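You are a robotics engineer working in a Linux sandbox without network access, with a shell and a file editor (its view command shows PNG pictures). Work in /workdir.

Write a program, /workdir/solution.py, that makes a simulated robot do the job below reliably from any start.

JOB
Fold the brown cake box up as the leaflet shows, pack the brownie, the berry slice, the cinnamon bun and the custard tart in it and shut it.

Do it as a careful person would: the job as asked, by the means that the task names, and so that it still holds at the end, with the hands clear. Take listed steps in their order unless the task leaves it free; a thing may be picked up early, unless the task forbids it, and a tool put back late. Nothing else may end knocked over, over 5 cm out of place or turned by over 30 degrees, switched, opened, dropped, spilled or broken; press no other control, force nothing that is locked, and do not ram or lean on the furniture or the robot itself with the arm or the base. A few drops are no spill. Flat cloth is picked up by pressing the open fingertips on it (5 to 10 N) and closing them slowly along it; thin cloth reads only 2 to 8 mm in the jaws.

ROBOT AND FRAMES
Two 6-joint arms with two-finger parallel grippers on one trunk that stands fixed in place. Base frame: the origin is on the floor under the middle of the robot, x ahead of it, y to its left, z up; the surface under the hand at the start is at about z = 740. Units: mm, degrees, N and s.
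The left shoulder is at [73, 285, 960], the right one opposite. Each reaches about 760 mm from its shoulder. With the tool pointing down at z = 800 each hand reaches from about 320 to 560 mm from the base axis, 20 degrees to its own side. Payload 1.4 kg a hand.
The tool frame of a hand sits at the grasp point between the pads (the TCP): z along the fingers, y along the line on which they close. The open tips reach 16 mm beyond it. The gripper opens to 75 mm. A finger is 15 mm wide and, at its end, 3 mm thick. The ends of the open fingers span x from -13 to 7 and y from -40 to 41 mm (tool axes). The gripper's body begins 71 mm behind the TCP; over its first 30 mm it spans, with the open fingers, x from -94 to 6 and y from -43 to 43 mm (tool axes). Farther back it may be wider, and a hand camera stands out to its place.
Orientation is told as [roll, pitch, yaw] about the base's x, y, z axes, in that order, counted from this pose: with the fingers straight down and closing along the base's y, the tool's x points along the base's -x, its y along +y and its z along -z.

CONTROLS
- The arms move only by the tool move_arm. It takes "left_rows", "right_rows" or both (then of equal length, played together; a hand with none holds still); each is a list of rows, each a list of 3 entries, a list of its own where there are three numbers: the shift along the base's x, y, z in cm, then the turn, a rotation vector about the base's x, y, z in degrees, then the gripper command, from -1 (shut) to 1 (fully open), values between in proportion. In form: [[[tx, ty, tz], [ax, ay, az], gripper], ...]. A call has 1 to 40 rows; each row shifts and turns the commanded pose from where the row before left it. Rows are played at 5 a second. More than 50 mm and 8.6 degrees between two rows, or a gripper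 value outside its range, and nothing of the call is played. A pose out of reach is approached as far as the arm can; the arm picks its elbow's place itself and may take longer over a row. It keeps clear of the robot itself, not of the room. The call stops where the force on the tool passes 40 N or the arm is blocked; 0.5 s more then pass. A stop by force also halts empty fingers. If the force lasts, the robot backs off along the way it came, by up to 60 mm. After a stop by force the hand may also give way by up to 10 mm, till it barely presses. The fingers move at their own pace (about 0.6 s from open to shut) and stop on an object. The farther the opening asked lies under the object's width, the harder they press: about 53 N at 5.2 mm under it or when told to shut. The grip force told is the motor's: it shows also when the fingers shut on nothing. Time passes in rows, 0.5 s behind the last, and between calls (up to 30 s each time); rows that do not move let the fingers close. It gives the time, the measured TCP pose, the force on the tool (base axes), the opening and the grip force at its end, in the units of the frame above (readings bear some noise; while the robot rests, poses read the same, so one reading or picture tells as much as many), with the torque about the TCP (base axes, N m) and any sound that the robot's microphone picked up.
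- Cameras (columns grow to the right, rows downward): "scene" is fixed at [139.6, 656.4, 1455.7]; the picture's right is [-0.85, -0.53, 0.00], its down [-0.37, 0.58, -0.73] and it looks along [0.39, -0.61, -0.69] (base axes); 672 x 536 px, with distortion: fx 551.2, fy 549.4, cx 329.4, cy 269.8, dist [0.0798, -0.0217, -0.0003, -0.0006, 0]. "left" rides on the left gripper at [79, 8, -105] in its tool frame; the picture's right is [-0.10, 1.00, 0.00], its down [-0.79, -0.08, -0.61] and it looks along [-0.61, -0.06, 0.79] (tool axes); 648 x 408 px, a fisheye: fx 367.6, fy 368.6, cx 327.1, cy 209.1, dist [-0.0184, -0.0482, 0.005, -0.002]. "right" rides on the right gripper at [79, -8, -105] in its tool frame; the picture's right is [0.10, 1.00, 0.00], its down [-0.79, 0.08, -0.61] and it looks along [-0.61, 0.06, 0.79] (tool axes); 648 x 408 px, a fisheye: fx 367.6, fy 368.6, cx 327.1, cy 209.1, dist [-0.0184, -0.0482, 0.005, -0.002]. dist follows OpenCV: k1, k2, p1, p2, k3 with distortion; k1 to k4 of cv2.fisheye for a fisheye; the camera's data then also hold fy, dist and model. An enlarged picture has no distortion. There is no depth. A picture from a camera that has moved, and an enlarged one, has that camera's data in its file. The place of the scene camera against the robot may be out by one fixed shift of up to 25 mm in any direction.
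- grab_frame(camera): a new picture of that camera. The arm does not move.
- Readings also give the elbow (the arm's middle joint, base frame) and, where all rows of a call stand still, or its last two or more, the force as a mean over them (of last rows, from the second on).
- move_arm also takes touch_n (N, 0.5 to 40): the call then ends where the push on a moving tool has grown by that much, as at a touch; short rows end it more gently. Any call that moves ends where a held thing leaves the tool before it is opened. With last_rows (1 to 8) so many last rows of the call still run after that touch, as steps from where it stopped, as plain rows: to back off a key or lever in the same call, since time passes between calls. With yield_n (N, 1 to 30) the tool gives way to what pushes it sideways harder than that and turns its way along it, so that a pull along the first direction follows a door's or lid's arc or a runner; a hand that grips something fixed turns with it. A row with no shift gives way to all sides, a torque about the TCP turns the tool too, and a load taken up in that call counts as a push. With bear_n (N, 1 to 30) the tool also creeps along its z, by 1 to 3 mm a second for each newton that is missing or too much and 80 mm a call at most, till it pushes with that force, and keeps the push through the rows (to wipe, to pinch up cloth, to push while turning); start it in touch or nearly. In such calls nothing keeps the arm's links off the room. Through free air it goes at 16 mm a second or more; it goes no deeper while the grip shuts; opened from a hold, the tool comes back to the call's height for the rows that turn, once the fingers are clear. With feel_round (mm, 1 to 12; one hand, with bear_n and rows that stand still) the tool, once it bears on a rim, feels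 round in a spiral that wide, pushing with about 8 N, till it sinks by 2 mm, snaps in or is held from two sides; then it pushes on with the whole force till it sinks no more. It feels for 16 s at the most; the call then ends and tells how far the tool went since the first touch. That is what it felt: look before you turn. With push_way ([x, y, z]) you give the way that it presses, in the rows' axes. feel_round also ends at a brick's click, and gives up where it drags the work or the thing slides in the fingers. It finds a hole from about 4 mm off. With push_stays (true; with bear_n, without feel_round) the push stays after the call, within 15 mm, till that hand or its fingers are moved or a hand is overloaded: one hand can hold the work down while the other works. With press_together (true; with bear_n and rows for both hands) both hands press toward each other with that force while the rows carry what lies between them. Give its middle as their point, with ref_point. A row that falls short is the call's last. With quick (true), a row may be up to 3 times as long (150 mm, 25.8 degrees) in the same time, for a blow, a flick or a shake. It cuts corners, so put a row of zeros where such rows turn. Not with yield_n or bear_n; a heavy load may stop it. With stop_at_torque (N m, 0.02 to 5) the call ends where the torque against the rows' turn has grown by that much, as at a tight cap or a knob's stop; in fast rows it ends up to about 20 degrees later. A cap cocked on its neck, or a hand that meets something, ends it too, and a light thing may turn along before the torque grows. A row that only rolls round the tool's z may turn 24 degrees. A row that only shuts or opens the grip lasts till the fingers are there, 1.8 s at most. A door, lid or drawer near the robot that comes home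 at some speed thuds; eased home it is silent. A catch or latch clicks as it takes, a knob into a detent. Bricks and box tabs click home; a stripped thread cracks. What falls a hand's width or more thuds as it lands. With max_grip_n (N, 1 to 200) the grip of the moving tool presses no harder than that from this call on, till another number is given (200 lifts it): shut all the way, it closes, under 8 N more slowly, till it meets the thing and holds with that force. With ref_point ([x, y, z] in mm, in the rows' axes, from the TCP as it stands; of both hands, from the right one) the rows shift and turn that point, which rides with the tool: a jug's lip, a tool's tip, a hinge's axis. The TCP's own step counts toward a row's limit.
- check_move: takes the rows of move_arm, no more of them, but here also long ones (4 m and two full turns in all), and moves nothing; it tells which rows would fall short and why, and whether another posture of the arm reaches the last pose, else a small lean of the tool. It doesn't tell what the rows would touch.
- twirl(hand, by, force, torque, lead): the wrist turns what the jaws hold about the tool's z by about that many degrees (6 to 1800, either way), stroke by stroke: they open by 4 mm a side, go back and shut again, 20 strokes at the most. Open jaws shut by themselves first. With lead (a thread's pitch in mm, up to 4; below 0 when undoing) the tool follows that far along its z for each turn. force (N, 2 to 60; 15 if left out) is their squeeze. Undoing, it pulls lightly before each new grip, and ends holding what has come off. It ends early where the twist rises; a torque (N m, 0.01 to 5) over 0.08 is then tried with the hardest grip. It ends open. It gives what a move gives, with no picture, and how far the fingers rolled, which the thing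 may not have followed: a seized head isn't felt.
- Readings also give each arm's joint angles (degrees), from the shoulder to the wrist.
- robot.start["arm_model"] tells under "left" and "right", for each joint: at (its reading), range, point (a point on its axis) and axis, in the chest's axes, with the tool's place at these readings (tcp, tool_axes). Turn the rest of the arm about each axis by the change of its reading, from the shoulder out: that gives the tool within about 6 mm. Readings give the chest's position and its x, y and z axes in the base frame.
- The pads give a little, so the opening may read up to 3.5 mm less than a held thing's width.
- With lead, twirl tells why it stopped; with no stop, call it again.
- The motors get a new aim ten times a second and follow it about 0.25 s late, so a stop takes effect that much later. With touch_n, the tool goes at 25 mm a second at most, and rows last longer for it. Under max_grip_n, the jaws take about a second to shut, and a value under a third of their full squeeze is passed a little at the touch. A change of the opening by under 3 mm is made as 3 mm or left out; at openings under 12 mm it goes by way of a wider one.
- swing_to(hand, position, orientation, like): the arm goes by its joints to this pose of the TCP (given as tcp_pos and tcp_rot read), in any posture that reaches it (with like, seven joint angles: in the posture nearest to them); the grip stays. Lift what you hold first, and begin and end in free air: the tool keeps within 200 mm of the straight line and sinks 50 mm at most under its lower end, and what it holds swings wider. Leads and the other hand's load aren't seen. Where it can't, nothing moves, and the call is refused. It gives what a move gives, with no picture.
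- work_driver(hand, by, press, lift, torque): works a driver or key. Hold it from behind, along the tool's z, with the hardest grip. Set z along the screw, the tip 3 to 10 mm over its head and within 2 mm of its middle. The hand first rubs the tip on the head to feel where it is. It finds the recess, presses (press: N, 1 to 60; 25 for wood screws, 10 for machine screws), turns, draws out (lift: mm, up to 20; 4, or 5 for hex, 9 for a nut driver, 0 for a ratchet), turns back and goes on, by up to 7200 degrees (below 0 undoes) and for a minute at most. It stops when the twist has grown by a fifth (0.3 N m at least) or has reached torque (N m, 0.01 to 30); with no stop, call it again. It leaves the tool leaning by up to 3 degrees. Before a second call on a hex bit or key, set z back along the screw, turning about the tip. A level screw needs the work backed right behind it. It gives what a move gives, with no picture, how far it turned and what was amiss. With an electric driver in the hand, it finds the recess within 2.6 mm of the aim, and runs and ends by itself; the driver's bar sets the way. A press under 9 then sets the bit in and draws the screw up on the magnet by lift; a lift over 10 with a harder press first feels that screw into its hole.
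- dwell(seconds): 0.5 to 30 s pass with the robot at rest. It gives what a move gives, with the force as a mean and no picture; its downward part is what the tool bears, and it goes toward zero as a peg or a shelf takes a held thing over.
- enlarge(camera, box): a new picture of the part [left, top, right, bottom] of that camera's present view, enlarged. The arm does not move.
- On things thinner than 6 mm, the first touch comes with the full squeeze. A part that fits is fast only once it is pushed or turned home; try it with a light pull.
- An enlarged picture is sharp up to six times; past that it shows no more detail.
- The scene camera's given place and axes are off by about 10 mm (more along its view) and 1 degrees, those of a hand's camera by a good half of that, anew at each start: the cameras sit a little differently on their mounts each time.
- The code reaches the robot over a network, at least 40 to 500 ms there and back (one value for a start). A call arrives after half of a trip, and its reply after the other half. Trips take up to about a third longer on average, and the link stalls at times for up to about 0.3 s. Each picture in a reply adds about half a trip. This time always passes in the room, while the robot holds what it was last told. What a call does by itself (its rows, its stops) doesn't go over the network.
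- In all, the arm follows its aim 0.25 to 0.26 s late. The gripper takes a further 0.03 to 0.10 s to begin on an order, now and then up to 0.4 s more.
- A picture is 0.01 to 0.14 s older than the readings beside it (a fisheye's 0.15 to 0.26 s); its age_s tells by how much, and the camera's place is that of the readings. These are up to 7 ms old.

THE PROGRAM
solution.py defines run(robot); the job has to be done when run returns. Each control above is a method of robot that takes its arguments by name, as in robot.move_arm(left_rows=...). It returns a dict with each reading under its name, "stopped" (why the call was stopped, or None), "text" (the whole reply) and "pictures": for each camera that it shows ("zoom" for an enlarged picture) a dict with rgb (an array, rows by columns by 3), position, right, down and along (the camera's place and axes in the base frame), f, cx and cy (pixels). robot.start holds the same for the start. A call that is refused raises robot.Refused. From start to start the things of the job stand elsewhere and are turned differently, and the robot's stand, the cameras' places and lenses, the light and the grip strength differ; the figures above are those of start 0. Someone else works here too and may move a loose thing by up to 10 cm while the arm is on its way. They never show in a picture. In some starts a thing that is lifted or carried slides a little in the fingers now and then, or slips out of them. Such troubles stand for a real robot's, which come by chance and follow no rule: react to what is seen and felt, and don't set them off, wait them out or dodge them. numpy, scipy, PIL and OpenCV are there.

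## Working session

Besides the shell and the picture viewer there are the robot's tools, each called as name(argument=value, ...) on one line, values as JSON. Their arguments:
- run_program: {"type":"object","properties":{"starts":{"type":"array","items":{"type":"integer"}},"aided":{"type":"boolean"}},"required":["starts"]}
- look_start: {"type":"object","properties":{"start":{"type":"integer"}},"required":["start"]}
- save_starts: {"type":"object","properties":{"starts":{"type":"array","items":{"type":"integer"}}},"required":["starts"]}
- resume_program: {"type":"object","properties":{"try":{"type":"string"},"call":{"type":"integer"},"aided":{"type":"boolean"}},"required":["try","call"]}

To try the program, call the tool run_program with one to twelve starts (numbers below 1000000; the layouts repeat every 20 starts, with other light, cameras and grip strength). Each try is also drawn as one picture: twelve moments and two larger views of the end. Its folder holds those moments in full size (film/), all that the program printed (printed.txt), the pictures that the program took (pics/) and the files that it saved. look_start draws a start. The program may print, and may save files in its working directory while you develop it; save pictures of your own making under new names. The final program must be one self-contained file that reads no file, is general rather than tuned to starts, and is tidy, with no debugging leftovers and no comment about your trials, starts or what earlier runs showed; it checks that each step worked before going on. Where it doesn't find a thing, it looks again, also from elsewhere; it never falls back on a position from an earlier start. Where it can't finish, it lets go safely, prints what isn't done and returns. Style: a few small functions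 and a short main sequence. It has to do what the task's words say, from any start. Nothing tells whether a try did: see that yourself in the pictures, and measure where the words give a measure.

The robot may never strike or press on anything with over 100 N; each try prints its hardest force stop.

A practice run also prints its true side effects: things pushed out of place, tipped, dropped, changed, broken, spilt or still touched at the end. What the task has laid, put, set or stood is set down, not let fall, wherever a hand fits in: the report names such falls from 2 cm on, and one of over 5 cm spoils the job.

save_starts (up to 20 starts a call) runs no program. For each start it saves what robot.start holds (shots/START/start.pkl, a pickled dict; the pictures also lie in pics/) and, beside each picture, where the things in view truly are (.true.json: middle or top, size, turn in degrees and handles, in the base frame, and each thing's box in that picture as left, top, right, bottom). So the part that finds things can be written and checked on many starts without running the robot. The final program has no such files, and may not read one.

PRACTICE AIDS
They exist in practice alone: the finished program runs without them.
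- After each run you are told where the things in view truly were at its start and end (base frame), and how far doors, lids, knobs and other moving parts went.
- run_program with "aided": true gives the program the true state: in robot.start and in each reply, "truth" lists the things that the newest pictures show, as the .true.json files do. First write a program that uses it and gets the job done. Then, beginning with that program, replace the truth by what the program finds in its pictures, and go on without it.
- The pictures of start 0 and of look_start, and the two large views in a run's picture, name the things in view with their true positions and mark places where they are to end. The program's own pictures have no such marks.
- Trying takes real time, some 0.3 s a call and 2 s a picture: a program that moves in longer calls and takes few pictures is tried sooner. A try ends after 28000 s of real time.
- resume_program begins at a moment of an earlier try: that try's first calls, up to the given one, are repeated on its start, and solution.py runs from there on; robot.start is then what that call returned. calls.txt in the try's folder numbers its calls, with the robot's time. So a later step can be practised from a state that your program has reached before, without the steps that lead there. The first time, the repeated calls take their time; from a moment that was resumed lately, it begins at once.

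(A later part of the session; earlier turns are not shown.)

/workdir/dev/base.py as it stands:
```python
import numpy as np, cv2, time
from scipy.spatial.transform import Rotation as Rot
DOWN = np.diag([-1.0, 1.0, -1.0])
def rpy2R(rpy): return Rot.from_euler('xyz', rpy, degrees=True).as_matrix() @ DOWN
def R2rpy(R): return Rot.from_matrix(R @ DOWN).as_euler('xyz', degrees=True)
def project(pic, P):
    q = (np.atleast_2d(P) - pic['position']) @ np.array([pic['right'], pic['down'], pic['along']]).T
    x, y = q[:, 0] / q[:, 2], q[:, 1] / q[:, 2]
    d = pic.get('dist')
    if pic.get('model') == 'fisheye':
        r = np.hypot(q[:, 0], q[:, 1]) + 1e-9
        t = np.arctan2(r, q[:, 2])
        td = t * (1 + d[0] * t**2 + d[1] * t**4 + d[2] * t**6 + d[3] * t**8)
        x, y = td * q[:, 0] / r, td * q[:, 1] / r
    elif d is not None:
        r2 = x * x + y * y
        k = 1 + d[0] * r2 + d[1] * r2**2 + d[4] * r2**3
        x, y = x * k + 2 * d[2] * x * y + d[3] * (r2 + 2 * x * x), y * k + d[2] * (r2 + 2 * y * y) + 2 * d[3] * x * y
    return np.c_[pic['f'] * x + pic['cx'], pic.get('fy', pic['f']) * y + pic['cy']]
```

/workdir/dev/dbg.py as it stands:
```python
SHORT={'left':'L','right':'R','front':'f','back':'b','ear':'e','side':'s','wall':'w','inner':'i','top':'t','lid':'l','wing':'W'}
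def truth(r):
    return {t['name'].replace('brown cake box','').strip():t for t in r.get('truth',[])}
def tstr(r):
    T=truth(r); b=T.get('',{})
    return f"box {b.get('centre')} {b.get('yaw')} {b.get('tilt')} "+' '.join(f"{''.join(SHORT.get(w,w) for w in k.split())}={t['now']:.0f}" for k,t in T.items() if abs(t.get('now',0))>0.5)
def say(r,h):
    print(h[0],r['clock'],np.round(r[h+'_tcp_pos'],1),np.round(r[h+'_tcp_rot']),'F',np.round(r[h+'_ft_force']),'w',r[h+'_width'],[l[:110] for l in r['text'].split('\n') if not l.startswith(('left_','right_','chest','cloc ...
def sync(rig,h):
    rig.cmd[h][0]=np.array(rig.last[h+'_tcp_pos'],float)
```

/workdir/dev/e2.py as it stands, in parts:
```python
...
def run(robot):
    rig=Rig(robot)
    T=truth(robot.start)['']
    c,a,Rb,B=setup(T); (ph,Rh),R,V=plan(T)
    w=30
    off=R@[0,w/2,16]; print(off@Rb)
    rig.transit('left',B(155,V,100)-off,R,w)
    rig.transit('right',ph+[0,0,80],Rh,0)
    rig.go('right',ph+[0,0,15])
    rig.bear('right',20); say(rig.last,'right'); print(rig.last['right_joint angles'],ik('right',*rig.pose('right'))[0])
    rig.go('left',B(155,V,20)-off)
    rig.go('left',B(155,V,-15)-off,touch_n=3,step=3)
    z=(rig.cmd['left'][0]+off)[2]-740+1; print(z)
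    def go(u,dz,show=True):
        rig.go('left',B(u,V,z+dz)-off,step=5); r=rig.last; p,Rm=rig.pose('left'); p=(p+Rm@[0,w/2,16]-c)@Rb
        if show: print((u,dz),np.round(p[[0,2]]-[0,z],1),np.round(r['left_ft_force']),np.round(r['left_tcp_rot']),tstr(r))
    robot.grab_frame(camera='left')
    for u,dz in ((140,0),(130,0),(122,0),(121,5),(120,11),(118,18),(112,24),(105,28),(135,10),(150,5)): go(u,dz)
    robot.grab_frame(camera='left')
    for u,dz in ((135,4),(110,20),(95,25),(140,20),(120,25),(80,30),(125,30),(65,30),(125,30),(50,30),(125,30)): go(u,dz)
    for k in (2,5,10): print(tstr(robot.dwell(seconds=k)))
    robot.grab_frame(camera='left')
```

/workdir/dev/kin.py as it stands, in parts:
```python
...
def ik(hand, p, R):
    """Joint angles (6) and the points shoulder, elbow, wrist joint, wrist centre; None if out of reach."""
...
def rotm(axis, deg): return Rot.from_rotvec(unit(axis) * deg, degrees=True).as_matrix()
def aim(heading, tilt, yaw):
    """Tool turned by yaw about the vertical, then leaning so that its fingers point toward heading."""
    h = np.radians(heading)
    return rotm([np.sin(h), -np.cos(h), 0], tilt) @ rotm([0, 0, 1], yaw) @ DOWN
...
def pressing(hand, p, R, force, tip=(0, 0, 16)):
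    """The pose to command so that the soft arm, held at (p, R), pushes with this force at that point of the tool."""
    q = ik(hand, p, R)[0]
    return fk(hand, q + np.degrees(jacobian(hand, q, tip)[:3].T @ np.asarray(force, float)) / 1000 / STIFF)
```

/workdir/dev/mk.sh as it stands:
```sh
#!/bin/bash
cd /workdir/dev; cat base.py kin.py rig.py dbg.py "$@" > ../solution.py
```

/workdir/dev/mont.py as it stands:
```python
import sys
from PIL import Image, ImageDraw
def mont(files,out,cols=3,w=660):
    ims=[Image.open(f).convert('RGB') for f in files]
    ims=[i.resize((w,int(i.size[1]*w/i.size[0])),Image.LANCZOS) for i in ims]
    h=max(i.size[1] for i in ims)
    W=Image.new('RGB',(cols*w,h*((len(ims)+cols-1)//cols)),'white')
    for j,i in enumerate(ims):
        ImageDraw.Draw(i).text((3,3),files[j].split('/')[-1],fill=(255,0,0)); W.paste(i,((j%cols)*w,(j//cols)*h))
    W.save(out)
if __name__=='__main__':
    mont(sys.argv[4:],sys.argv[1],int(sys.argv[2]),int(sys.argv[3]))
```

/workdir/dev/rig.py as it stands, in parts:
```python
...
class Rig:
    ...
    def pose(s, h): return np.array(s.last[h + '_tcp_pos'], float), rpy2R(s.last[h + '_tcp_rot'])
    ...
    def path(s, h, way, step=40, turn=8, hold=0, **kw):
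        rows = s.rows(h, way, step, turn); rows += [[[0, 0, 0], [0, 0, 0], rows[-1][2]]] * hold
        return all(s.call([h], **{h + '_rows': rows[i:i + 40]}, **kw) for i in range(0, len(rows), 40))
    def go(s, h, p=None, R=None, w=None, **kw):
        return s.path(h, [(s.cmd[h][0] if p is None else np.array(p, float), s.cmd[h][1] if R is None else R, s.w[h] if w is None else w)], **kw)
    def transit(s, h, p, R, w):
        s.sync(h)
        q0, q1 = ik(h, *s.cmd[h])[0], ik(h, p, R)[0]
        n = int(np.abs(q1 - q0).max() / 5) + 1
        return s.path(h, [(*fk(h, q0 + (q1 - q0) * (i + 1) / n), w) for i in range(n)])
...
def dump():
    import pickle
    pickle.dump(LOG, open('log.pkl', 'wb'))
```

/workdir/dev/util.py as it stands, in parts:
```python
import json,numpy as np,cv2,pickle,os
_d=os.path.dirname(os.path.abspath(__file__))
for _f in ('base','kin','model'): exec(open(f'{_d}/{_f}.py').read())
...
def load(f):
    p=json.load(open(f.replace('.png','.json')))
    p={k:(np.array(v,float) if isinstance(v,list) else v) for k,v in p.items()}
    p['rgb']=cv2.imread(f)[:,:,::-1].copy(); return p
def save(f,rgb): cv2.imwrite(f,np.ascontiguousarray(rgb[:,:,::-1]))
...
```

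```bash
cd /workdir; python3 - <<'E'
exec(open('dev/util.py').read().replace("os.path.dirname(os.path.abspath(__file__))","'dev'"))
L=pickle.load(open('runs/015_start23/log.pkl','rb'))
v=rotm([0,0,1],-14)[:,1]
for l in L[-14:]:
    if 'pic' in l: continue
    r=l['r']; F=np.array(r['right_ft_force']); M=np.array(r['right_moment'])
    print(r['clock'],F,M,'Mv %.2f'%(M@v), 'Pin+T %.1f'%(M@v/0.0355),r['right_gripper_force'],[t['now'] for t in r['truth'] if t['name'].endswith('right side')],r['right_joint angles'], ik('right',*l['cmd']['right'])[0])
print(L[-2]['r']['text'])
E
python3 -c "
from PIL import Image
a=Image.open('/workdir/runs/015_start23/pics/'+sorted(f for f in __import__('os').listdir('/workdir/runs/015_start23/pics') if f.endswith('right.png'))[-2]).crop((180,100,300,220)).resize((720,720),Image.LANCZOS); a.save('/workdir/tmp/a.png')"
```

```text
12.0 [-1.7  0.7 19. ] [ 0.2  0.6 -0. ] Mv 0.59 Pin+T 16.6 0.0 [0.0] [48.3, 42.1, 0.0, 99.6, 33.9, 98.7, -29.0] [ 48.4  43.1 100.   32.1  98.8 -29. ]
12.9 [ 0.6 -0.3 -0.9] [-0.1 -0.   0. ] Mv -0.05 Pin+T -1.4 0.0 [0.0] [48.3, 39.9, 0.0, 99.2, 36.2, 98.7, -29.1] [ 48.4  39.8  99.   36.4  98.8 -29. ]
14.3 [-1.9 -1.2  1. ] [ 0. -0. -0.] Mv -0.02 Pin+T -0.5 0.0 [0.0] [36.1, 56.3, 0.0, 68.9, 60.9, 82.9, -41.0] [ 36.   56.8  68.3  61.5  82.5 -41.5]
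15.8 [1.8 2.7 5.7] [-0.  -0.2  0. ] Mv -0.21 Pin+T -5.9 0.1 [0.0] [36.7, 56.3, 0.0, 72.8, 55.8, 84.3, -40.4] [ 36.8  56.7  72.7  55.5  84.1 -40.5]
18.2 [2.3 0.7 1.1] [ 0.  -0.1  0. ] Mv -0.10 Pin+T -2.9 1.1 [-0.0] [40.1, 51.6, 0.0, 82.0, 50.5, 84.7, -37.2] [ 40.3  51.8  81.8  51.9  83.2 -36.7]
19.5 [ 4.8  0.6 20.9] [ 0.2  0.7 -0.1] Mv 0.78 Pin+T 21.9 0.1 [0.1] [40.9, 50.5, 0.0, 84.8, 47.0, 86.5, -36.4] [ 41.1  51.7  85.5  44.5  85.6 -36.3]
21.3 [ 1.5 -0.3 20.2] [ 0.2  0.4 -0. ] Mv 0.43 Pin+T 12.2 13.7 [-0.0] [41.0, 50.8, 0.0, 84.4, 47.4, 86.6, -36.4] [ 41.   51.9  85.1  44.7  85.6 -36.4]
22.9 [ 2.6  1.5 23.2] [ 0.3  0.8 -0. ] Mv 0.81 Pin+T 22.8 13.0 [3.1] [41.6, 49.3, 0.0, 86.8, 45.0, 88.5, -35.6] [ 41.8  50.5  87.4  41.5  88.8 -35.4]
24.1 [ 3.   0.9 21.8] [0.2 0.8 0. ] Mv 0.84 Pin+T 23.7 12.9 [5.9] [42.3, 48.3, 0.0, 88.4, 43.4, 90.0, -34.9] [ 42.5  49.3  89.3  39.9  90.2 -34.5]
25.2 [ 2.7  1.2 21.9] [ 0.3  0.9 -0. ] Mv 0.91 Pin+T 25.6 11.9 [9.1] [43.1, 47.2, 0.0, 90.4, 41.4, 91.9, -34.1] [ 43.2  48.3  91.   38.4  91.6 -33.7]
26.4 [ 1.5  1.9 21.8] [ 0.2  0.7 -0. ] Mv 0.73 Pin+T 20.6 0.1 [0.0] [43.8, 45.9, 0.0, 92.7, 39.1, 93.4, -33.4] [ 43.9  47.2  92.7  36.9  93.  -32.8]
27.5 [ 0.1  1.1 18.4] [ 0.2  0.5 -0.1] Mv 0.58 Pin+T 16.3 0.1 [0.0] [45.2, 44.1, 0.0, 95.8, 35.8, 96.7, -32.2] [ 45.4  45.4  96.   34.   95.9 -31.2]
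28.7 [-0.4  2.3 19.5] [0.2 0.6 0. ] Mv 0.61 Pin+T 17.3 0.1 [0.0] [47.7, 41.9, 0.0, 100.4, 30.7, 102.4, -30.2] [ 47.8  43.1 100.4  29.8 100.3 -28.9]
29.8 [-0.4  2.7 18.5] [ 0.2  0.5 -0. ] Mv 0.53 Pin+T 14.8 0.1 [0.0] [50.1, 40.6, 0.0, 103.9, 26.5, 108.1, -28.3] [ 50.2  41.5 104.4  25.8 105.  -26.7]
clock: 28.7
left_tcp_pos: [268.8, 148.9, 952.5]
left_tcp_rot: [0.0, 0.2, 0.0]
left_ft_force: [2.1, -1.7, 1.0]
left_moment: [0.06, -0.01, 0.01]
left_width: 75.0
left_gripper_force: 0.1
left_joint angles: [30.8, 5.3, 0.0, 105.4, 69.5, 89.9, 30.8]
left_elbow: [97.9, 277.1, 1223.0]
right_tcp_pos: [361.1, -54.7, 764.8]
right_tcp_rot: [-14.2, 0.1, 77.0]
right_ft_force: [-0.4, 2.3, 19.5]
right_moment: [0.17, 0.59, 0.0]
right_width: 68.3
right_gripper_force: 0.1
right_joint angles: [47.7, 41.9, 0.0, 100.4, 30.7, 102.4, -30.2]
right_elbow: [191.9, -154.9, 1157.1]
right joints allow a turn about the tool's z of: [150.0, -90.0]
chest position: [-0.1, 0.2, 960.0]
chest axes: [[1.0, 0.0, 0.0002], [0.0, 1.0, -0.0001], [-0.0002, 0.0001, 1.0]]
```

```bash
cd /workdir; cat > dev/e6.py <<'E'
np.set_printoptions(precision=1,suppress=True)
def run(robot):
    rig=Rig(robot); h='right'; Z=np.array([0,0,1.0])
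    rig.go('left',rig.cmd['left'][0]+[0,200,0])
    def trial(yo,lean,sq,tilts,first=False,dt=0):
        T=truth(rig.last)['']
        c=np.array(T['centre']);a=T['yaw'];c[2]=740
        Rb=rotm([0,0,1],a); B=lambda u,v,z:c+Rb@[u,v,z]
        e=Rb[:,0]
        R0=aim(0,0,a+90); sg=np.sign(R0[:,1]@e)
        # yo>0: the +x edge of the outer pad is nearer the card; lean>0: +x corner lowest
        R0=rotm(np.cross(R0[:,0],-e),yo)@rotm(np.cross(R0[:,0],-Z),lean)@R0
        Rt=lambda t:rotm(R0[:,0]*np.sign(R0[:,0]@np.cross(e,Z)),t)@R0
        X=7*np.sign(lean)
        def tips():
            p,R=rig.pose(h); w=rig.last[h+'_width']
            return [np.round(((p+R@[X,s*sg*w/2,16]-c)@Rb),1) for s in (-1,1)]
        def put(which,P,t,w,F=(0,0,0),**kw):
            R=Rt(t); tip=np.array([X,which*sg*w/2,16]); p=B(*P)-R@tip
            p,R=pressing(h,p,R,Rb@F,tip); rig.go(h,p,R,w,**kw)
        if first: rig.transit(h,B(115,0,100),Rt(-8),72)
        put(1,(143,0,25),-8,75); put(1,(143,0,-1),-8,75,step=6)
        put(1,(126,0,-1),-8,75,(-1,0,0),step=5)
        o=tips()[1]; y=sg*Rt(-4.4+dt)[:,1]@Rb
        for w in (75,72,69,66,63):
            put(0,o*[1,1,0]-y*w/2*[1,1,0]-[2,0,0],-4.4+dt,w,(0,0,-22),hold=2)
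            if rig.last[h+'_gripper_force']>3: break
        w=rig.last[h+'_width']-sq
        if rig.w[h]-w>1.5: 
            rig.go(h,w=rig.w[h]-3,hold=2)
        w=rig.w[h]
        i=tips()[0]; i[2]=2; out=[]
        print('trial',yo,lean,sq,'w',w,rig.last[h+'_width'],'grip',rig.last[h+'_gripper_force'],*tips(),end=' -> ')
        for t in tilts:
            put(-1,i,t,w,(0,0,-25),turn=3); A=truth(rig.last).get('right side',{}).get('now',-1)
            print('t%d:%.0f(%.0fN)'%(t,A,rig.last[h+'_gripper_force']),end=' ')
            if A<1: break
        if A>1: robot.grab_frame(camera=h)
        rig.go(h,w=75,hold=2); put(-1,i+[0,0,40],t,75); print(tstr(rig.last))
        if truth(rig.last).get('right side',{}).get('now',0)>3: print(tstr(robot.dwell(seconds=10))); return True
        # drag the blank back
        put(-1,(0,0,30),8,75);put(-1,(0,0,2),8,75,(0,0,-6),step=8);put(-1,(290-c[0]+12,0,2),8,75,(0,0,-6),step=8);put(-1,(12,0,30),8,75)
    ts=(-1,2,5,8,12,16,20,25,30,35,40)
    for k,(yo,lean,sq,tl) in enumerate([(10,6,1,ts),(-10,-6,1,ts),(0,0,4,ts),(10,6,4,ts),(10,6,1,(16,30,40)),(20,10,1,ts),(10,0,1,ts)]):
        if trial(yo,lean,sq,tl,k==0): break
    dump()
E
dev/mk.sh e6.py
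```

```text
(no output)
```

run_program(starts=[23], aided=true)

```text
start 23: the program ran to its end; ended at 134 s after 100 calls; force stops 0; side effects: none; picture: runs/016_start23/film.png
truly, at the start (base frame, mm): brown cake box middle [284.0, -35.0, 741.0], turned -13.0 degrees; brownie middle [447.0, -247.0, 759.0], turned -48.0 degrees; brown cake box inside top [284.0, -33.0, 743.0], turned -13.0 degrees; berry slice middle [503.0, -316.0, 759.0], turned -54.0 degrees; cinnamon bun middle [374.0, -307.0, 761.0], turned -31.0 degrees; custard tart middle [431.0, -374.0, 759.0], turned -51.0 degrees; brown cake box left side middle [174.0, -11.0, 741.0], turned to 0.0 degrees (shut 90.0, open 0.0); brown cake box front wall middle [258.0, -150.0, 741.0], turned to -0.0 degrees (shut 90.0, open 0.0); brown cake box right side middle [393.0, -60.0, 741.0], turned to 0.0 degrees (shut 90.0, open 0.0); brown cake box back wall middle [309.0, 79.0, 741.0], turned to -0.0 degrees (shut 90.0, open 0.0); brown cake box wall top middle [252.0, -178.0, 741.0], turned to -0.0 degrees (shut 90.0, open 0.0); brown cake box left front ear middle [149.0, -125.0, 741.0], turned to -0.0 degrees (shut 90.0, open 0.0); brown cake box right front ear middle [367.0, -174.0, 741.0], turned to -0.0 degrees (shut 90.0, open 0.0); brown cake box left back ear middle [200.0, 103.0, 741.0], turned to 0.0 degrees (shut 90.0, open 0.0); brown cake box inner wall middle [245.0, -205.0, 741.0], turned to 0.0 degrees (shut 90.0, open 0.0); brown cake box right back ear middle [418.0, 54.0, 741.0], turned to 0.0 degrees (shut 90.0, open 0.0)
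truly, at the end (base frame, mm): brown cake box middle [286.0, -39.0, 742.0], turned -14.0 degrees; brownie middle [447.0, -247.0, 759.0], turned -48.0 degrees; brown cake box inside top [287.0, -37.0, 743.0], turned -14.0 degrees; berry slice middle [503.0, -316.0, 759.0], turned -54.0 degrees; cinnamon bun middle [374.0, -307.0, 761.0], turned -31.0 degrees; custard tart middle [431.0, -374.0, 759.0], turned -51.0 degrees; brown cake box right side middle [395.0, -66.0, 742.0], turned to 0.0 degrees (shut 90.0, open 0.0); brown cake box front wall middle [257.0, -152.0, 742.0], turned to 0.0 degrees (shut 90.0, open 0.0); brown cake box right front ear middle [366.0, -180.0, 742.0], turned to 0.0 degrees (shut 90.0, open 0.0); brown cake box back wall middle [315.0, 75.0, 742.0], turned to 0.0 degrees (shut 90.0, open 0.0); brown cake box right back ear middle [423.0, 47.0, 742.0], turned to 0.0 degrees (shut 90.0, open 0.0); brown cake box wall top middle [250.0, -180.0, 742.0], turned to -0.0 degrees (shut 90.0, open 0.0); brown cake box left side middle [178.0, -11.0, 742.0], turned to 0.0 degrees (shut 90.0, open 0.0); brown cake box inner wall middle [243.0, -208.0, 742.0], turned to -0.0 degrees (shut 90.0, open 0.0); brown cake box left front ear middle [149.0, -125.0, 742.0], turned to 0.0 degrees (shut 90.0, open 0.0); brown cake box left back ear middle [206.0, 102.0, 742.0], turned to 0.0 degrees (shut 90.0, open 0.0)
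truly, parts that move: brown cake box left side turns from 90 (shut) to 0 (open) degrees: 0 at the start, 0 to 0 on the way, 0 at the end; brown cake box front wall turns from 90 (shut) to 0 (open) degrees: -0 at the start, -0 to -0 on the way, 0 at the end; brown cake box right side turns from 90 (shut) to 0 (open) degrees: 0 at the start, 0 to 9.5 on the way, 0 at the end; brown cake box back wall turns from 90 (shut) to 0 (open) degrees: -0 at the start, -0 to -0 on the way, 0 at the end; brown cake box wall top turns from 90 (shut) to 0 (open) degrees: -0 at the start, -0 to -0 on the way, -0 at the end; brown cake box left front ear turns from 90 (shut) to 0 (open) degrees: -0 at the start, -0 to -0 on the way, 0 at the end; brown cake box right front ear turns from 90 (shut) to 0 (open) degrees: -0 at the start, -0 to -0 on the way, 0 at the end; brown cake box left back ear turns from 90 (shut) to 0 (open) degrees: 0 at the start, 0 to 0 on the way, 0 at the end
trial 10 6 1 w 72 72.9 grip 6.6 [59.  11.   2.3] [130.8  -0.2  -3.3] -> t-1:5(6N) t2:8(5N) t5:0(0N) box [283.0, -35.0, 742.0] -13.0 0 
trial -10 -6 1 w 72 73.9 grip 11.5 [ 54.6 -12.3   0.9] [127.2   0.2  -4.3] -> t-1:5(11N) t2:9(10N) t5:0(0N) box [284.0, -36.0, 742.0] -13.0 0 
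  ! ['right hand out of reach, approached as far as the arm can: row 2 (row 2: the arm would meet the other arm; short by 5.0 mm and 0.0 degrees)']
trial 0 0 4 w 69 70.6 grip 9.9 [54.3 -1.3  2.3] [124.8  -1.1  -2.6] -> t-1:5(9N) t2:10(8N) t5:0(0N) box [282.0, -36.0, 742.0] -13.0 0 
trial 10 6 4 w 69 71.5 grip 12.4 [55.9  9.1  2.3] [126.3  -2.4  -2.9] -> t-1:5(11N) t2:9(10N) t5:0(0N) box [279.0, -36.0, 742.0] -14.0 0 
trial 10 6 1 w 72 73.8 grip 11.7 [53.5  9.4  2.8] [126.2  -2.3  -2.7] -> t16:0(0N) box [279.0, -36.0, 742.0] -14.0 0 
trial 20 10 1 w 72 74.1 grip 12.8 [62.2 22.8  2.6] [132.2  -1.   -2.8] -> t-1:4(13N) t2:9(11N) t5:0(0N) box [282.0, -37.0, 742.0] -14.0 0 
trial 10 0 1 w 72 74.1 grip 12.7 [55.8 12.8  2.5] [128.5   0.1  -3.2] -> t-1:5(12N) t2:3(0N) t5:0(0N) box [283.0, -37.0, 742.0] -14.0 0
```

```bash
cd /workdir; python3 - <<'E'
s=open('dev/e6.py').read()
s=s.replace("def trial(yo,lean,sq,tilts,first=False,dt=0):","def trial(yo,lean,sq,tilts,W,first=False,dt=0):")
s=s.replace("put(1,(143,0,25),-8,75); put(1,(143,0,-1),-8,75,step=6)","put(1,(143,0,25),-8,W); put(1,(143,0,-1),-8,W,step=6)").replace("put(1,(126,0,-1),-8,75,","put(1,(126,0,-1),-8,W,")
s=s.replace("for w in (75,72,69,66,63):","for w in W-np.arange(5)*3:")
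s=s.replace("print('t%d:%.0f(%.0fN)'%(t,A,rig.last[h+'_gripper_force']),end=' ')","print('t%.0f:%.1f(%.0fN z%.1f)'%(t,A,rig.last[h+'_gripper_force'],tips()[1][2]),end=' ')")
s=s.replace("            put(-1,i,t,w,(0,0,-25),turn=3);","            put(-1,i,t,w,(0,0,-25),turn=5)\n            if tilts.count(t)>1: rig.last=robot.dwell(seconds=3)\n           ")
i=s.index("    ts=(")
s=s[:i]+'''    for k,(yo,lean,sq,tl,W) in enumerate([(10,6,1,(0,0,0,0,1,2,3,4,5,6,8,10),75),(10,6,1,(-1,1,2,3,4,5,6,7,8,10,12,15,20,30),58),(0,0,1,(-1,1,2,3,4,5,6,7,8,10,12,15,20,30),58),(10,6,1,(6,10,15,20),75)]):
        if trial(yo,lean,sq,tl,W,k==0): break
    dump()
'''
s=s.replace("rig.go('left',rig.cmd['left'][0]+[0,200,0])","rig.go('left',rig.cmd['left'][0]+[0,300,0])")
open('dev/e6.py','w').write(s)
E
dev/mk.sh e6.py; python3 -m py_compile solution.py
```

```text
(no output)
```

run_program(starts=[23], aided=true)

```text
start 23: the program ran to its end; ended at 103 s after 72 calls; force stops 0; side effects: none; picture: runs/017_start23/film.png
truly, at the start (base frame, mm): brown cake box middle [284.0, -35.0, 741.0], turned -13.0 degrees; brownie middle [447.0, -247.0, 759.0], turned -48.0 degrees; brown cake box inside top [284.0, -33.0, 743.0], turned -13.0 degrees; berry slice middle [503.0, -316.0, 759.0], turned -54.0 degrees; cinnamon bun middle [374.0, -307.0, 761.0], turned -31.0 degrees; custard tart middle [431.0, -374.0, 759.0], turned -51.0 degrees; brown cake box left side middle [174.0, -11.0, 741.0], turned to 0.0 degrees (shut 90.0, open 0.0); brown cake box front wall middle [258.0, -150.0, 741.0], turned to -0.0 degrees (shut 90.0, open 0.0); brown cake box right side middle [393.0, -60.0, 741.0], turned to 0.0 degrees (shut 90.0, open 0.0); brown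 cake box back wall middle [309.0, 79.0, 741.0], turned to -0.0 degrees (shut 90.0, open 0.0); brown cake box wall top middle [252.0, -178.0, 741.0], turned to -0.0 degrees (shut 90.0, open 0.0); brown cake box left front ear middle [149.0, -125.0, 741.0], turned to -0.0 degrees (shut 90.0, open 0.0); brown cake box right front ear middle [367.0, -174.0, 741.0], turned to -0.0 degrees (shut 90.0, open 0.0); brown cake box left back ear middle [200.0, 103.0, 741.0], turned to 0.0 degrees (shut 90.0, open 0.0); brown cake box inner wall middle [245.0, -205.0, 741.0], turned to 0.0 degrees (shut 90.0, open 0.0); brown cake box right back ear middle [418.0, 54.0, 741.0], turned to 0.0 degrees (shut 90.0, open 0.0)
truly, at the end (base frame, mm): brown cake box middle [286.0, -37.0, 742.0], turned -13.0 degrees; brownie middle [447.0, -247.0, 759.0], turned -48.0 degrees; brown cake box inside top [286.0, -35.0, 743.0], turned -13.0 degrees; berry slice middle [503.0, -316.0, 759.0], turned -54.0 degrees; cinnamon bun middle [374.0, -307.0, 761.0], turned -31.0 degrees; custard tart middle [431.0, -374.0, 759.0], turned -51.0 degrees; brown cake box right side middle [395.0, -62.0, 742.0], turned to 0.1 degrees (shut 90.0, open 0.0); brown cake box back wall middle [312.0, 77.0, 741.0], turned to -0.0 degrees (shut 90.0, open 0.0); brown cake box front wall middle [259.0, -151.0, 742.0], turned to 0.0 degrees (shut 90.0, open 0.0); brown cake box right back ear middle [421.0, 52.0, 742.0], turned to 0.0 degrees (shut 90.0, open 0.0); brown cake box right front ear middle [368.0, -177.0, 742.0], turned to 0.0 degrees (shut 90.0, open 0.0); brown cake box wall top middle [253.0, -179.0, 742.0], turned to 0.0 degrees (shut 90.0, open 0.0); brown cake box left side middle [176.0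, -12.0, 742.0], turned to 0.0 degrees (shut 90.0, open 0.0); brown cake box inner wall middle [247.0, -207.0, 742.0], turned to -0.0 degrees (shut 90.0, open 0.0); brown cake box left back ear middle [203.0, 102.0, 742.0], turned to 0.0 degrees (shut 90.0, open 0.0); brown cake box left front ear middle [150.0, -126.0, 742.0], turned to 0.0 degrees (shut 90.0, open 0.0)
truly, parts that move: brown cake box left side turns from 90 (shut) to 0 (open) degrees: 0 at the start, 0 to 0 on the way, 0 at the end; brown cake box front wall turns from 90 (shut) to 0 (open) degrees: -0 at the start, -0 to -0 on the way, 0 at the end; brown cake box right side turns from 90 (shut) to 0 (open) degrees: 0 at the start, 0 to 11 on the way, 0.1 at the end; brown cake box back wall turns from 90 (shut) to 0 (open) degrees: -0 at the start, -0 to -0 on the way, -0 at the end; brown cake box wall top turns from 90 (shut) to 0 (open) degrees: -0 at the start, -0 to -0 on the way, 0 at the end; brown cake box left front ear turns from 90 (shut) to 0 (open) degrees: -0 at the start, -0 to -0 on the way, 0 at the end; brown cake box right front ear turns from 90 (shut) to 0 (open) degrees: -0 at the start, -0 to -0 on the way, 0 at the end; brown cake box left back ear turns from 90 (shut) to 0 (open) degrees: 0 at the start, 0 to 0 on the way, 0 at the end
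trial 10 6 1 w 72 74.2 grip 13.3 [57.3 11.1  2.5] [130.4  -0.5  -3.4] -> t0:6.6(12N z1.0) t0:6.6(12N z1.0) t0:6.6(11N z1.0) t0:6.6(11N z1.0) t1:7.8(10N z1.7) t2:9.6(10N z3.6) t3:11.0(9N z4.9) t4:0.0(0N z6.0) box [283.0, -35.0, 742.0] -13.0 0 
trial 10 6 1 w 52 54.6 grip 14.5 [77.4  7.1  1.7] [131.2  -1.4  -2.6] -> t-1:3.9(14N z0.1) t1:6.2(13N z1.7) t2:7.0(13N z2.3) t3:8.1(13N z3.0) t4:0.0(0N z4.5) box [286.0, -36.0, 742.0] -13.0 0 
trial 0 0 1 w 55 56.3 grip 9.0 [74.6 -0.3  1.3] [130.7   0.1  -3. ] -> t-1:4.3(9N z0.4) t1:6.6(9N z1.4) t2:7.5(9N z2.2) t3:8.8(8N z3.2) t4:9.7(7N z4.2) t5:10.8(7N z5.2) t6:0.0(0N z6.4) box [287.0, -37.0, 742.0] -13.0 0 
trial 10 6 1 w 72 74.1 grip 13.1 [54.3 11.   2.5] [127.2  -0.8  -3.5] -> t6:0.1(0N z9.0) box [285.0, -37.0, 742.0] -13.0 0
```

```bash
cd /workdir; python3 - <<'E'
s=open('dev/e6.py').read()
s=s.replace("-4.4+dt,w,(0,0,-22),hold=2)","-4.4+dt,w,(0,0,-30),hold=2)")
s=s.replace("print('t%.0f:%.1f(%.0fN z%.1f)'%(t,A,rig.last[h+'_gripper_force'],tips()[1][2]),end=' ')","print('t%.0f:%.0f(%.0f)'%(t,A,rig.last[h+'_gripper_force']),end=' ')")
s=s.replace("R0=rotm(np.cross(R0[:,0],-e),yo)@rotm(np.cross(R0[:,0],-Z),lean)@R0","ax=rotm(np.cross(R0[:,0],-e),yo)@R0[:,0]; R0=rotm(np.cross(R0[:,0],-e),yo)@rotm(np.cross(R0[:,0],-Z),lean)@R0")
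s=s.replace("Rt=lambda t:rotm(R0[:,0]*np.sign(R0[:,0]@np.cross(e,Z)),t)@R0","Rt=lambda t:rotm(ax*np.sign(ax@np.cross(e,Z)),t)@R0")
s=s.replace("put(1,(143,0,25),-8,W); put(1,(143,0,-1),-8,W,step=6)","put(1,(148,0,30),-10,W); put(1,(148,0,-12),-10,W,step=6); z0=tips()[1][2]+.5")
s=s.replace("put(1,(126,0,-1),-8,W,","put(1,(148,0,z0),-10,W);put(1,(124,0,z0),-10,W,")
s=s.replace("o*[1,1,0]-y*w/2*[1,1,0]-[2,0,0]","o*[1,1,0]-y*w/2*[1,1,0]-[2,0,-z0-1]").replace("i[2]=2;","i[2]=z0+3;")
s=s.replace("put(-1,(0,0,2),8,75,(0,0,-6),step=8);put(-1,(290-c[0]+12,0,2)","put(-1,(0,0,z0+3),8,75,(0,0,-6),step=8);put(-1,(290-c[0]+12,0,z0+3)")
s=s.replace("*tips(),end=' -> ')","np.round(rig.last[h+'_moment']@Rb[:,1],2),np.round(rig.last[h+'_ft_force'][2]),end=' -> ')")
i=s.index("    for k,(yo,lean,sq,tl,W)")
s=s[:i]+'''    tl=(-3,0,2,4,6,8,11,14,18,22,26,30,35,40)
    for k,(yo,lean,sq,dt,W) in enumerate([(0,0,1,-2,66),(0,25,1,-1,66),(0,-25,1,-1,66),(0,40,1,-1,66),(0,-38,1,-1,66),(25,25,1,-1,66)]):
        if trial(yo,lean,sq,tl,W,k==0,dt): break
    dump()
'''
open('dev/e6.py','w').write(s)
E
dev/mk.sh e6.py; python3 -m py_compile solution.py
```

```text
(no output)
```

run_program(starts=[23], aided=true)

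```text
start 23: the program crashed; ended at 43 s after 29 calls; force stops 0; side effects: none; picture: runs/018_start23/film.png
truly, at the start (base frame, mm): brown cake box middle [284.0, -35.0, 741.0], turned -13.0 degrees; brownie middle [447.0, -247.0, 759.0], turned -48.0 degrees; brown cake box inside top [284.0, -33.0, 743.0], turned -13.0 degrees; berry slice middle [503.0, -316.0, 759.0], turned -54.0 degrees; cinnamon bun middle [374.0, -307.0, 761.0], turned -31.0 degrees; custard tart middle [431.0, -374.0, 759.0], turned -51.0 degrees; brown cake box left side middle [174.0, -11.0, 741.0], turned to 0.0 degrees (shut 90.0, open 0.0); brown cake box front wall middle [258.0, -150.0, 741.0], turned to -0.0 degrees (shut 90.0, open 0.0); brown cake box right side middle [393.0, -60.0, 741.0], turned to 0.0 degrees (shut 90.0, open 0.0); brown cake box back wall middle [309.0, 79.0, 741.0], turned to -0.0 degrees (shut 90.0, open 0.0); brown cake box wall top middle [252.0, -178.0, 741.0], turned to -0.0 degrees (shut 90.0, open 0.0); brown cake box left front ear middle [149.0, -125.0, 741.0], turned to -0.0 degrees (shut 90.0, open 0.0); brown cake box right front ear middle [367.0, -174.0, 741.0], turned to -0.0 degrees (shut 90.0, open 0.0); brown cake box left back ear middle [200.0, 103.0, 741.0], turned to 0.0 degrees (shut 90.0, open 0.0); brown cake box inner wall middle [245.0, -205.0, 741.0], turned to 0.0 degrees (shut 90.0, open 0.0); brown cake box right back ear middle [418.0, 54.0, 741.0], turned to 0.0 degrees (shut 90.0, open 0.0)
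truly, at the end (base frame, mm): brown cake box middle [290.0, -39.0, 741.0], turned -12.0 degrees; brownie middle [447.0, -247.0, 759.0], turned -48.0 degrees; brown cake box inside top [290.0, -37.0, 743.0], turned -12.0 degrees; berry slice middle [503.0, -316.0, 759.0], turned -54.0 degrees; cinnamon bun middle [374.0, -307.0, 761.0], turned -31.0 degrees; custard tart middle [431.0, -374.0, 759.0], turned -51.0 degrees; brown cake box right side middle [399.0, -63.0, 742.0], turned to 0.0 degrees (shut 90.0, open 0.0); brown cake box front wall middle [264.0, -153.0, 742.0], turned to 0.0 degrees (shut 90.0, open 0.0); brown cake box back wall middle [315.0, 76.0, 741.0], turned to 0.0 degrees (shut 90.0, open 0.0); brown cake box right back ear middle [424.0, 51.0, 742.0], turned to 0.0 degrees (shut 90.0, open 0.0); brown cake box right front ear middle [374.0, -178.0, 742.0], turned to 0.0 degrees (shut 90.0, open 0.0); brown cake box wall top middle [258.0, -182.0, 742.0], turned to -0.0 degrees (shut 90.0, open 0.0); brown cake box left side middle [180.0, -15.0, 742.0], turned to 0.0 degrees (shut 90.0, open 0.0); brown cake box inner wall middle [252.0, -209.0, 742.0], turned to -0.0 degrees (shut 90.0, open 0.0); brown cake box left back ear middle [206.0, 99.0, 742.0], turned to 0.0 degrees (shut 90.0, open 0.0); brown cake box left front ear middle [155.0, -129.0, 742.0], turned to 0.0 degrees (shut 90.0, open 0.0)
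truly, parts that move: brown cake box left side turns from 90 (shut) to 0 (open) degrees: 0 at the start, 0 to 0 on the way, 0 at the end; brown cake box front wall turns from 90 (shut) to 0 (open) degrees: -0 at the start, -0 to -0 on the way, 0 at the end; brown cake box right side turns from 90 (shut) to 0 (open) degrees: 0 at the start, 0 to 0 on the way, 0 at the end; brown cake box back wall turns from 90 (shut) to 0 (open) degrees: -0 at the start, -0 to -0 on the way, 0 at the end; brown cake box wall top turns from 90 (shut) to 0 (open) degrees: -0 at the start, -0 to -0 on the way, -0 at the end; brown cake box left front ear turns from 90 (shut) to 0 (open) degrees: -0 at the start, -0 to -0 on the way, 0 at the end; brown cake box right front ear turns from 90 (shut) to 0 (open) degrees: -0 at the start, -0 to -0 on the way, 0 at the end; brown cake box left back ear turns from 90 (shut) to 0 (open) degrees: 0 at the start, 0 to 0 on the way, 0 at the end
trial 0 0 1 w 63 63.3 grip 4.2 0.25 28.0 -> t-3:0(0) box [285.0, -36.0, 742.0] -13.0 0 
trial 0 25 1 w 60 60.9 grip 4.1 -0.07 28.0 -> t-3:0(0) box [289.0, -39.0, 742.0] -13.0 0 
Traceback (most recent call last):
  File "solution.py", line 193, in run
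    if trial(yo,lean,sq,tl,W,k==0,dt): break
       ~~~~~^^^^^^^^^^^^^^^^^^^^^^^^^
  File "solution.py", line 168, in trial
    put(1,(148,0,30),-10,W); put(1,(148,0,-12),-10,W,step=6); z0=tips()[1][2]+.5
    ~~~^^^^^^^^^^^^^^^^^^^^
  File "solution.py", line 166, in put
    p,R=pressing(h,p,R,Rb@F,tip); rig.go(h,p,R,w,**kw)
        ~~~~~~~~^^^^^^^^^^^^^^^^
  File "solution.py", line 91, in pressing
    q = ik(hand, p, R)[0]
        ~~~~~~~~~~~~~~^^^
TypeError: 'NoneType' object is not subscriptable
```

```bash
cd /workdir; python3 dev/mont.py tmp/a.png 5 380 $(for i in $(seq 0 19); do echo shots/$i/pics/000_left.png; done); python3 dev/mont.py tmp/b.png 5 380 $(for i in $(seq 0 19); do echo shots/$i/pics/000_scene.png; done)
```

```text
(no output)
```

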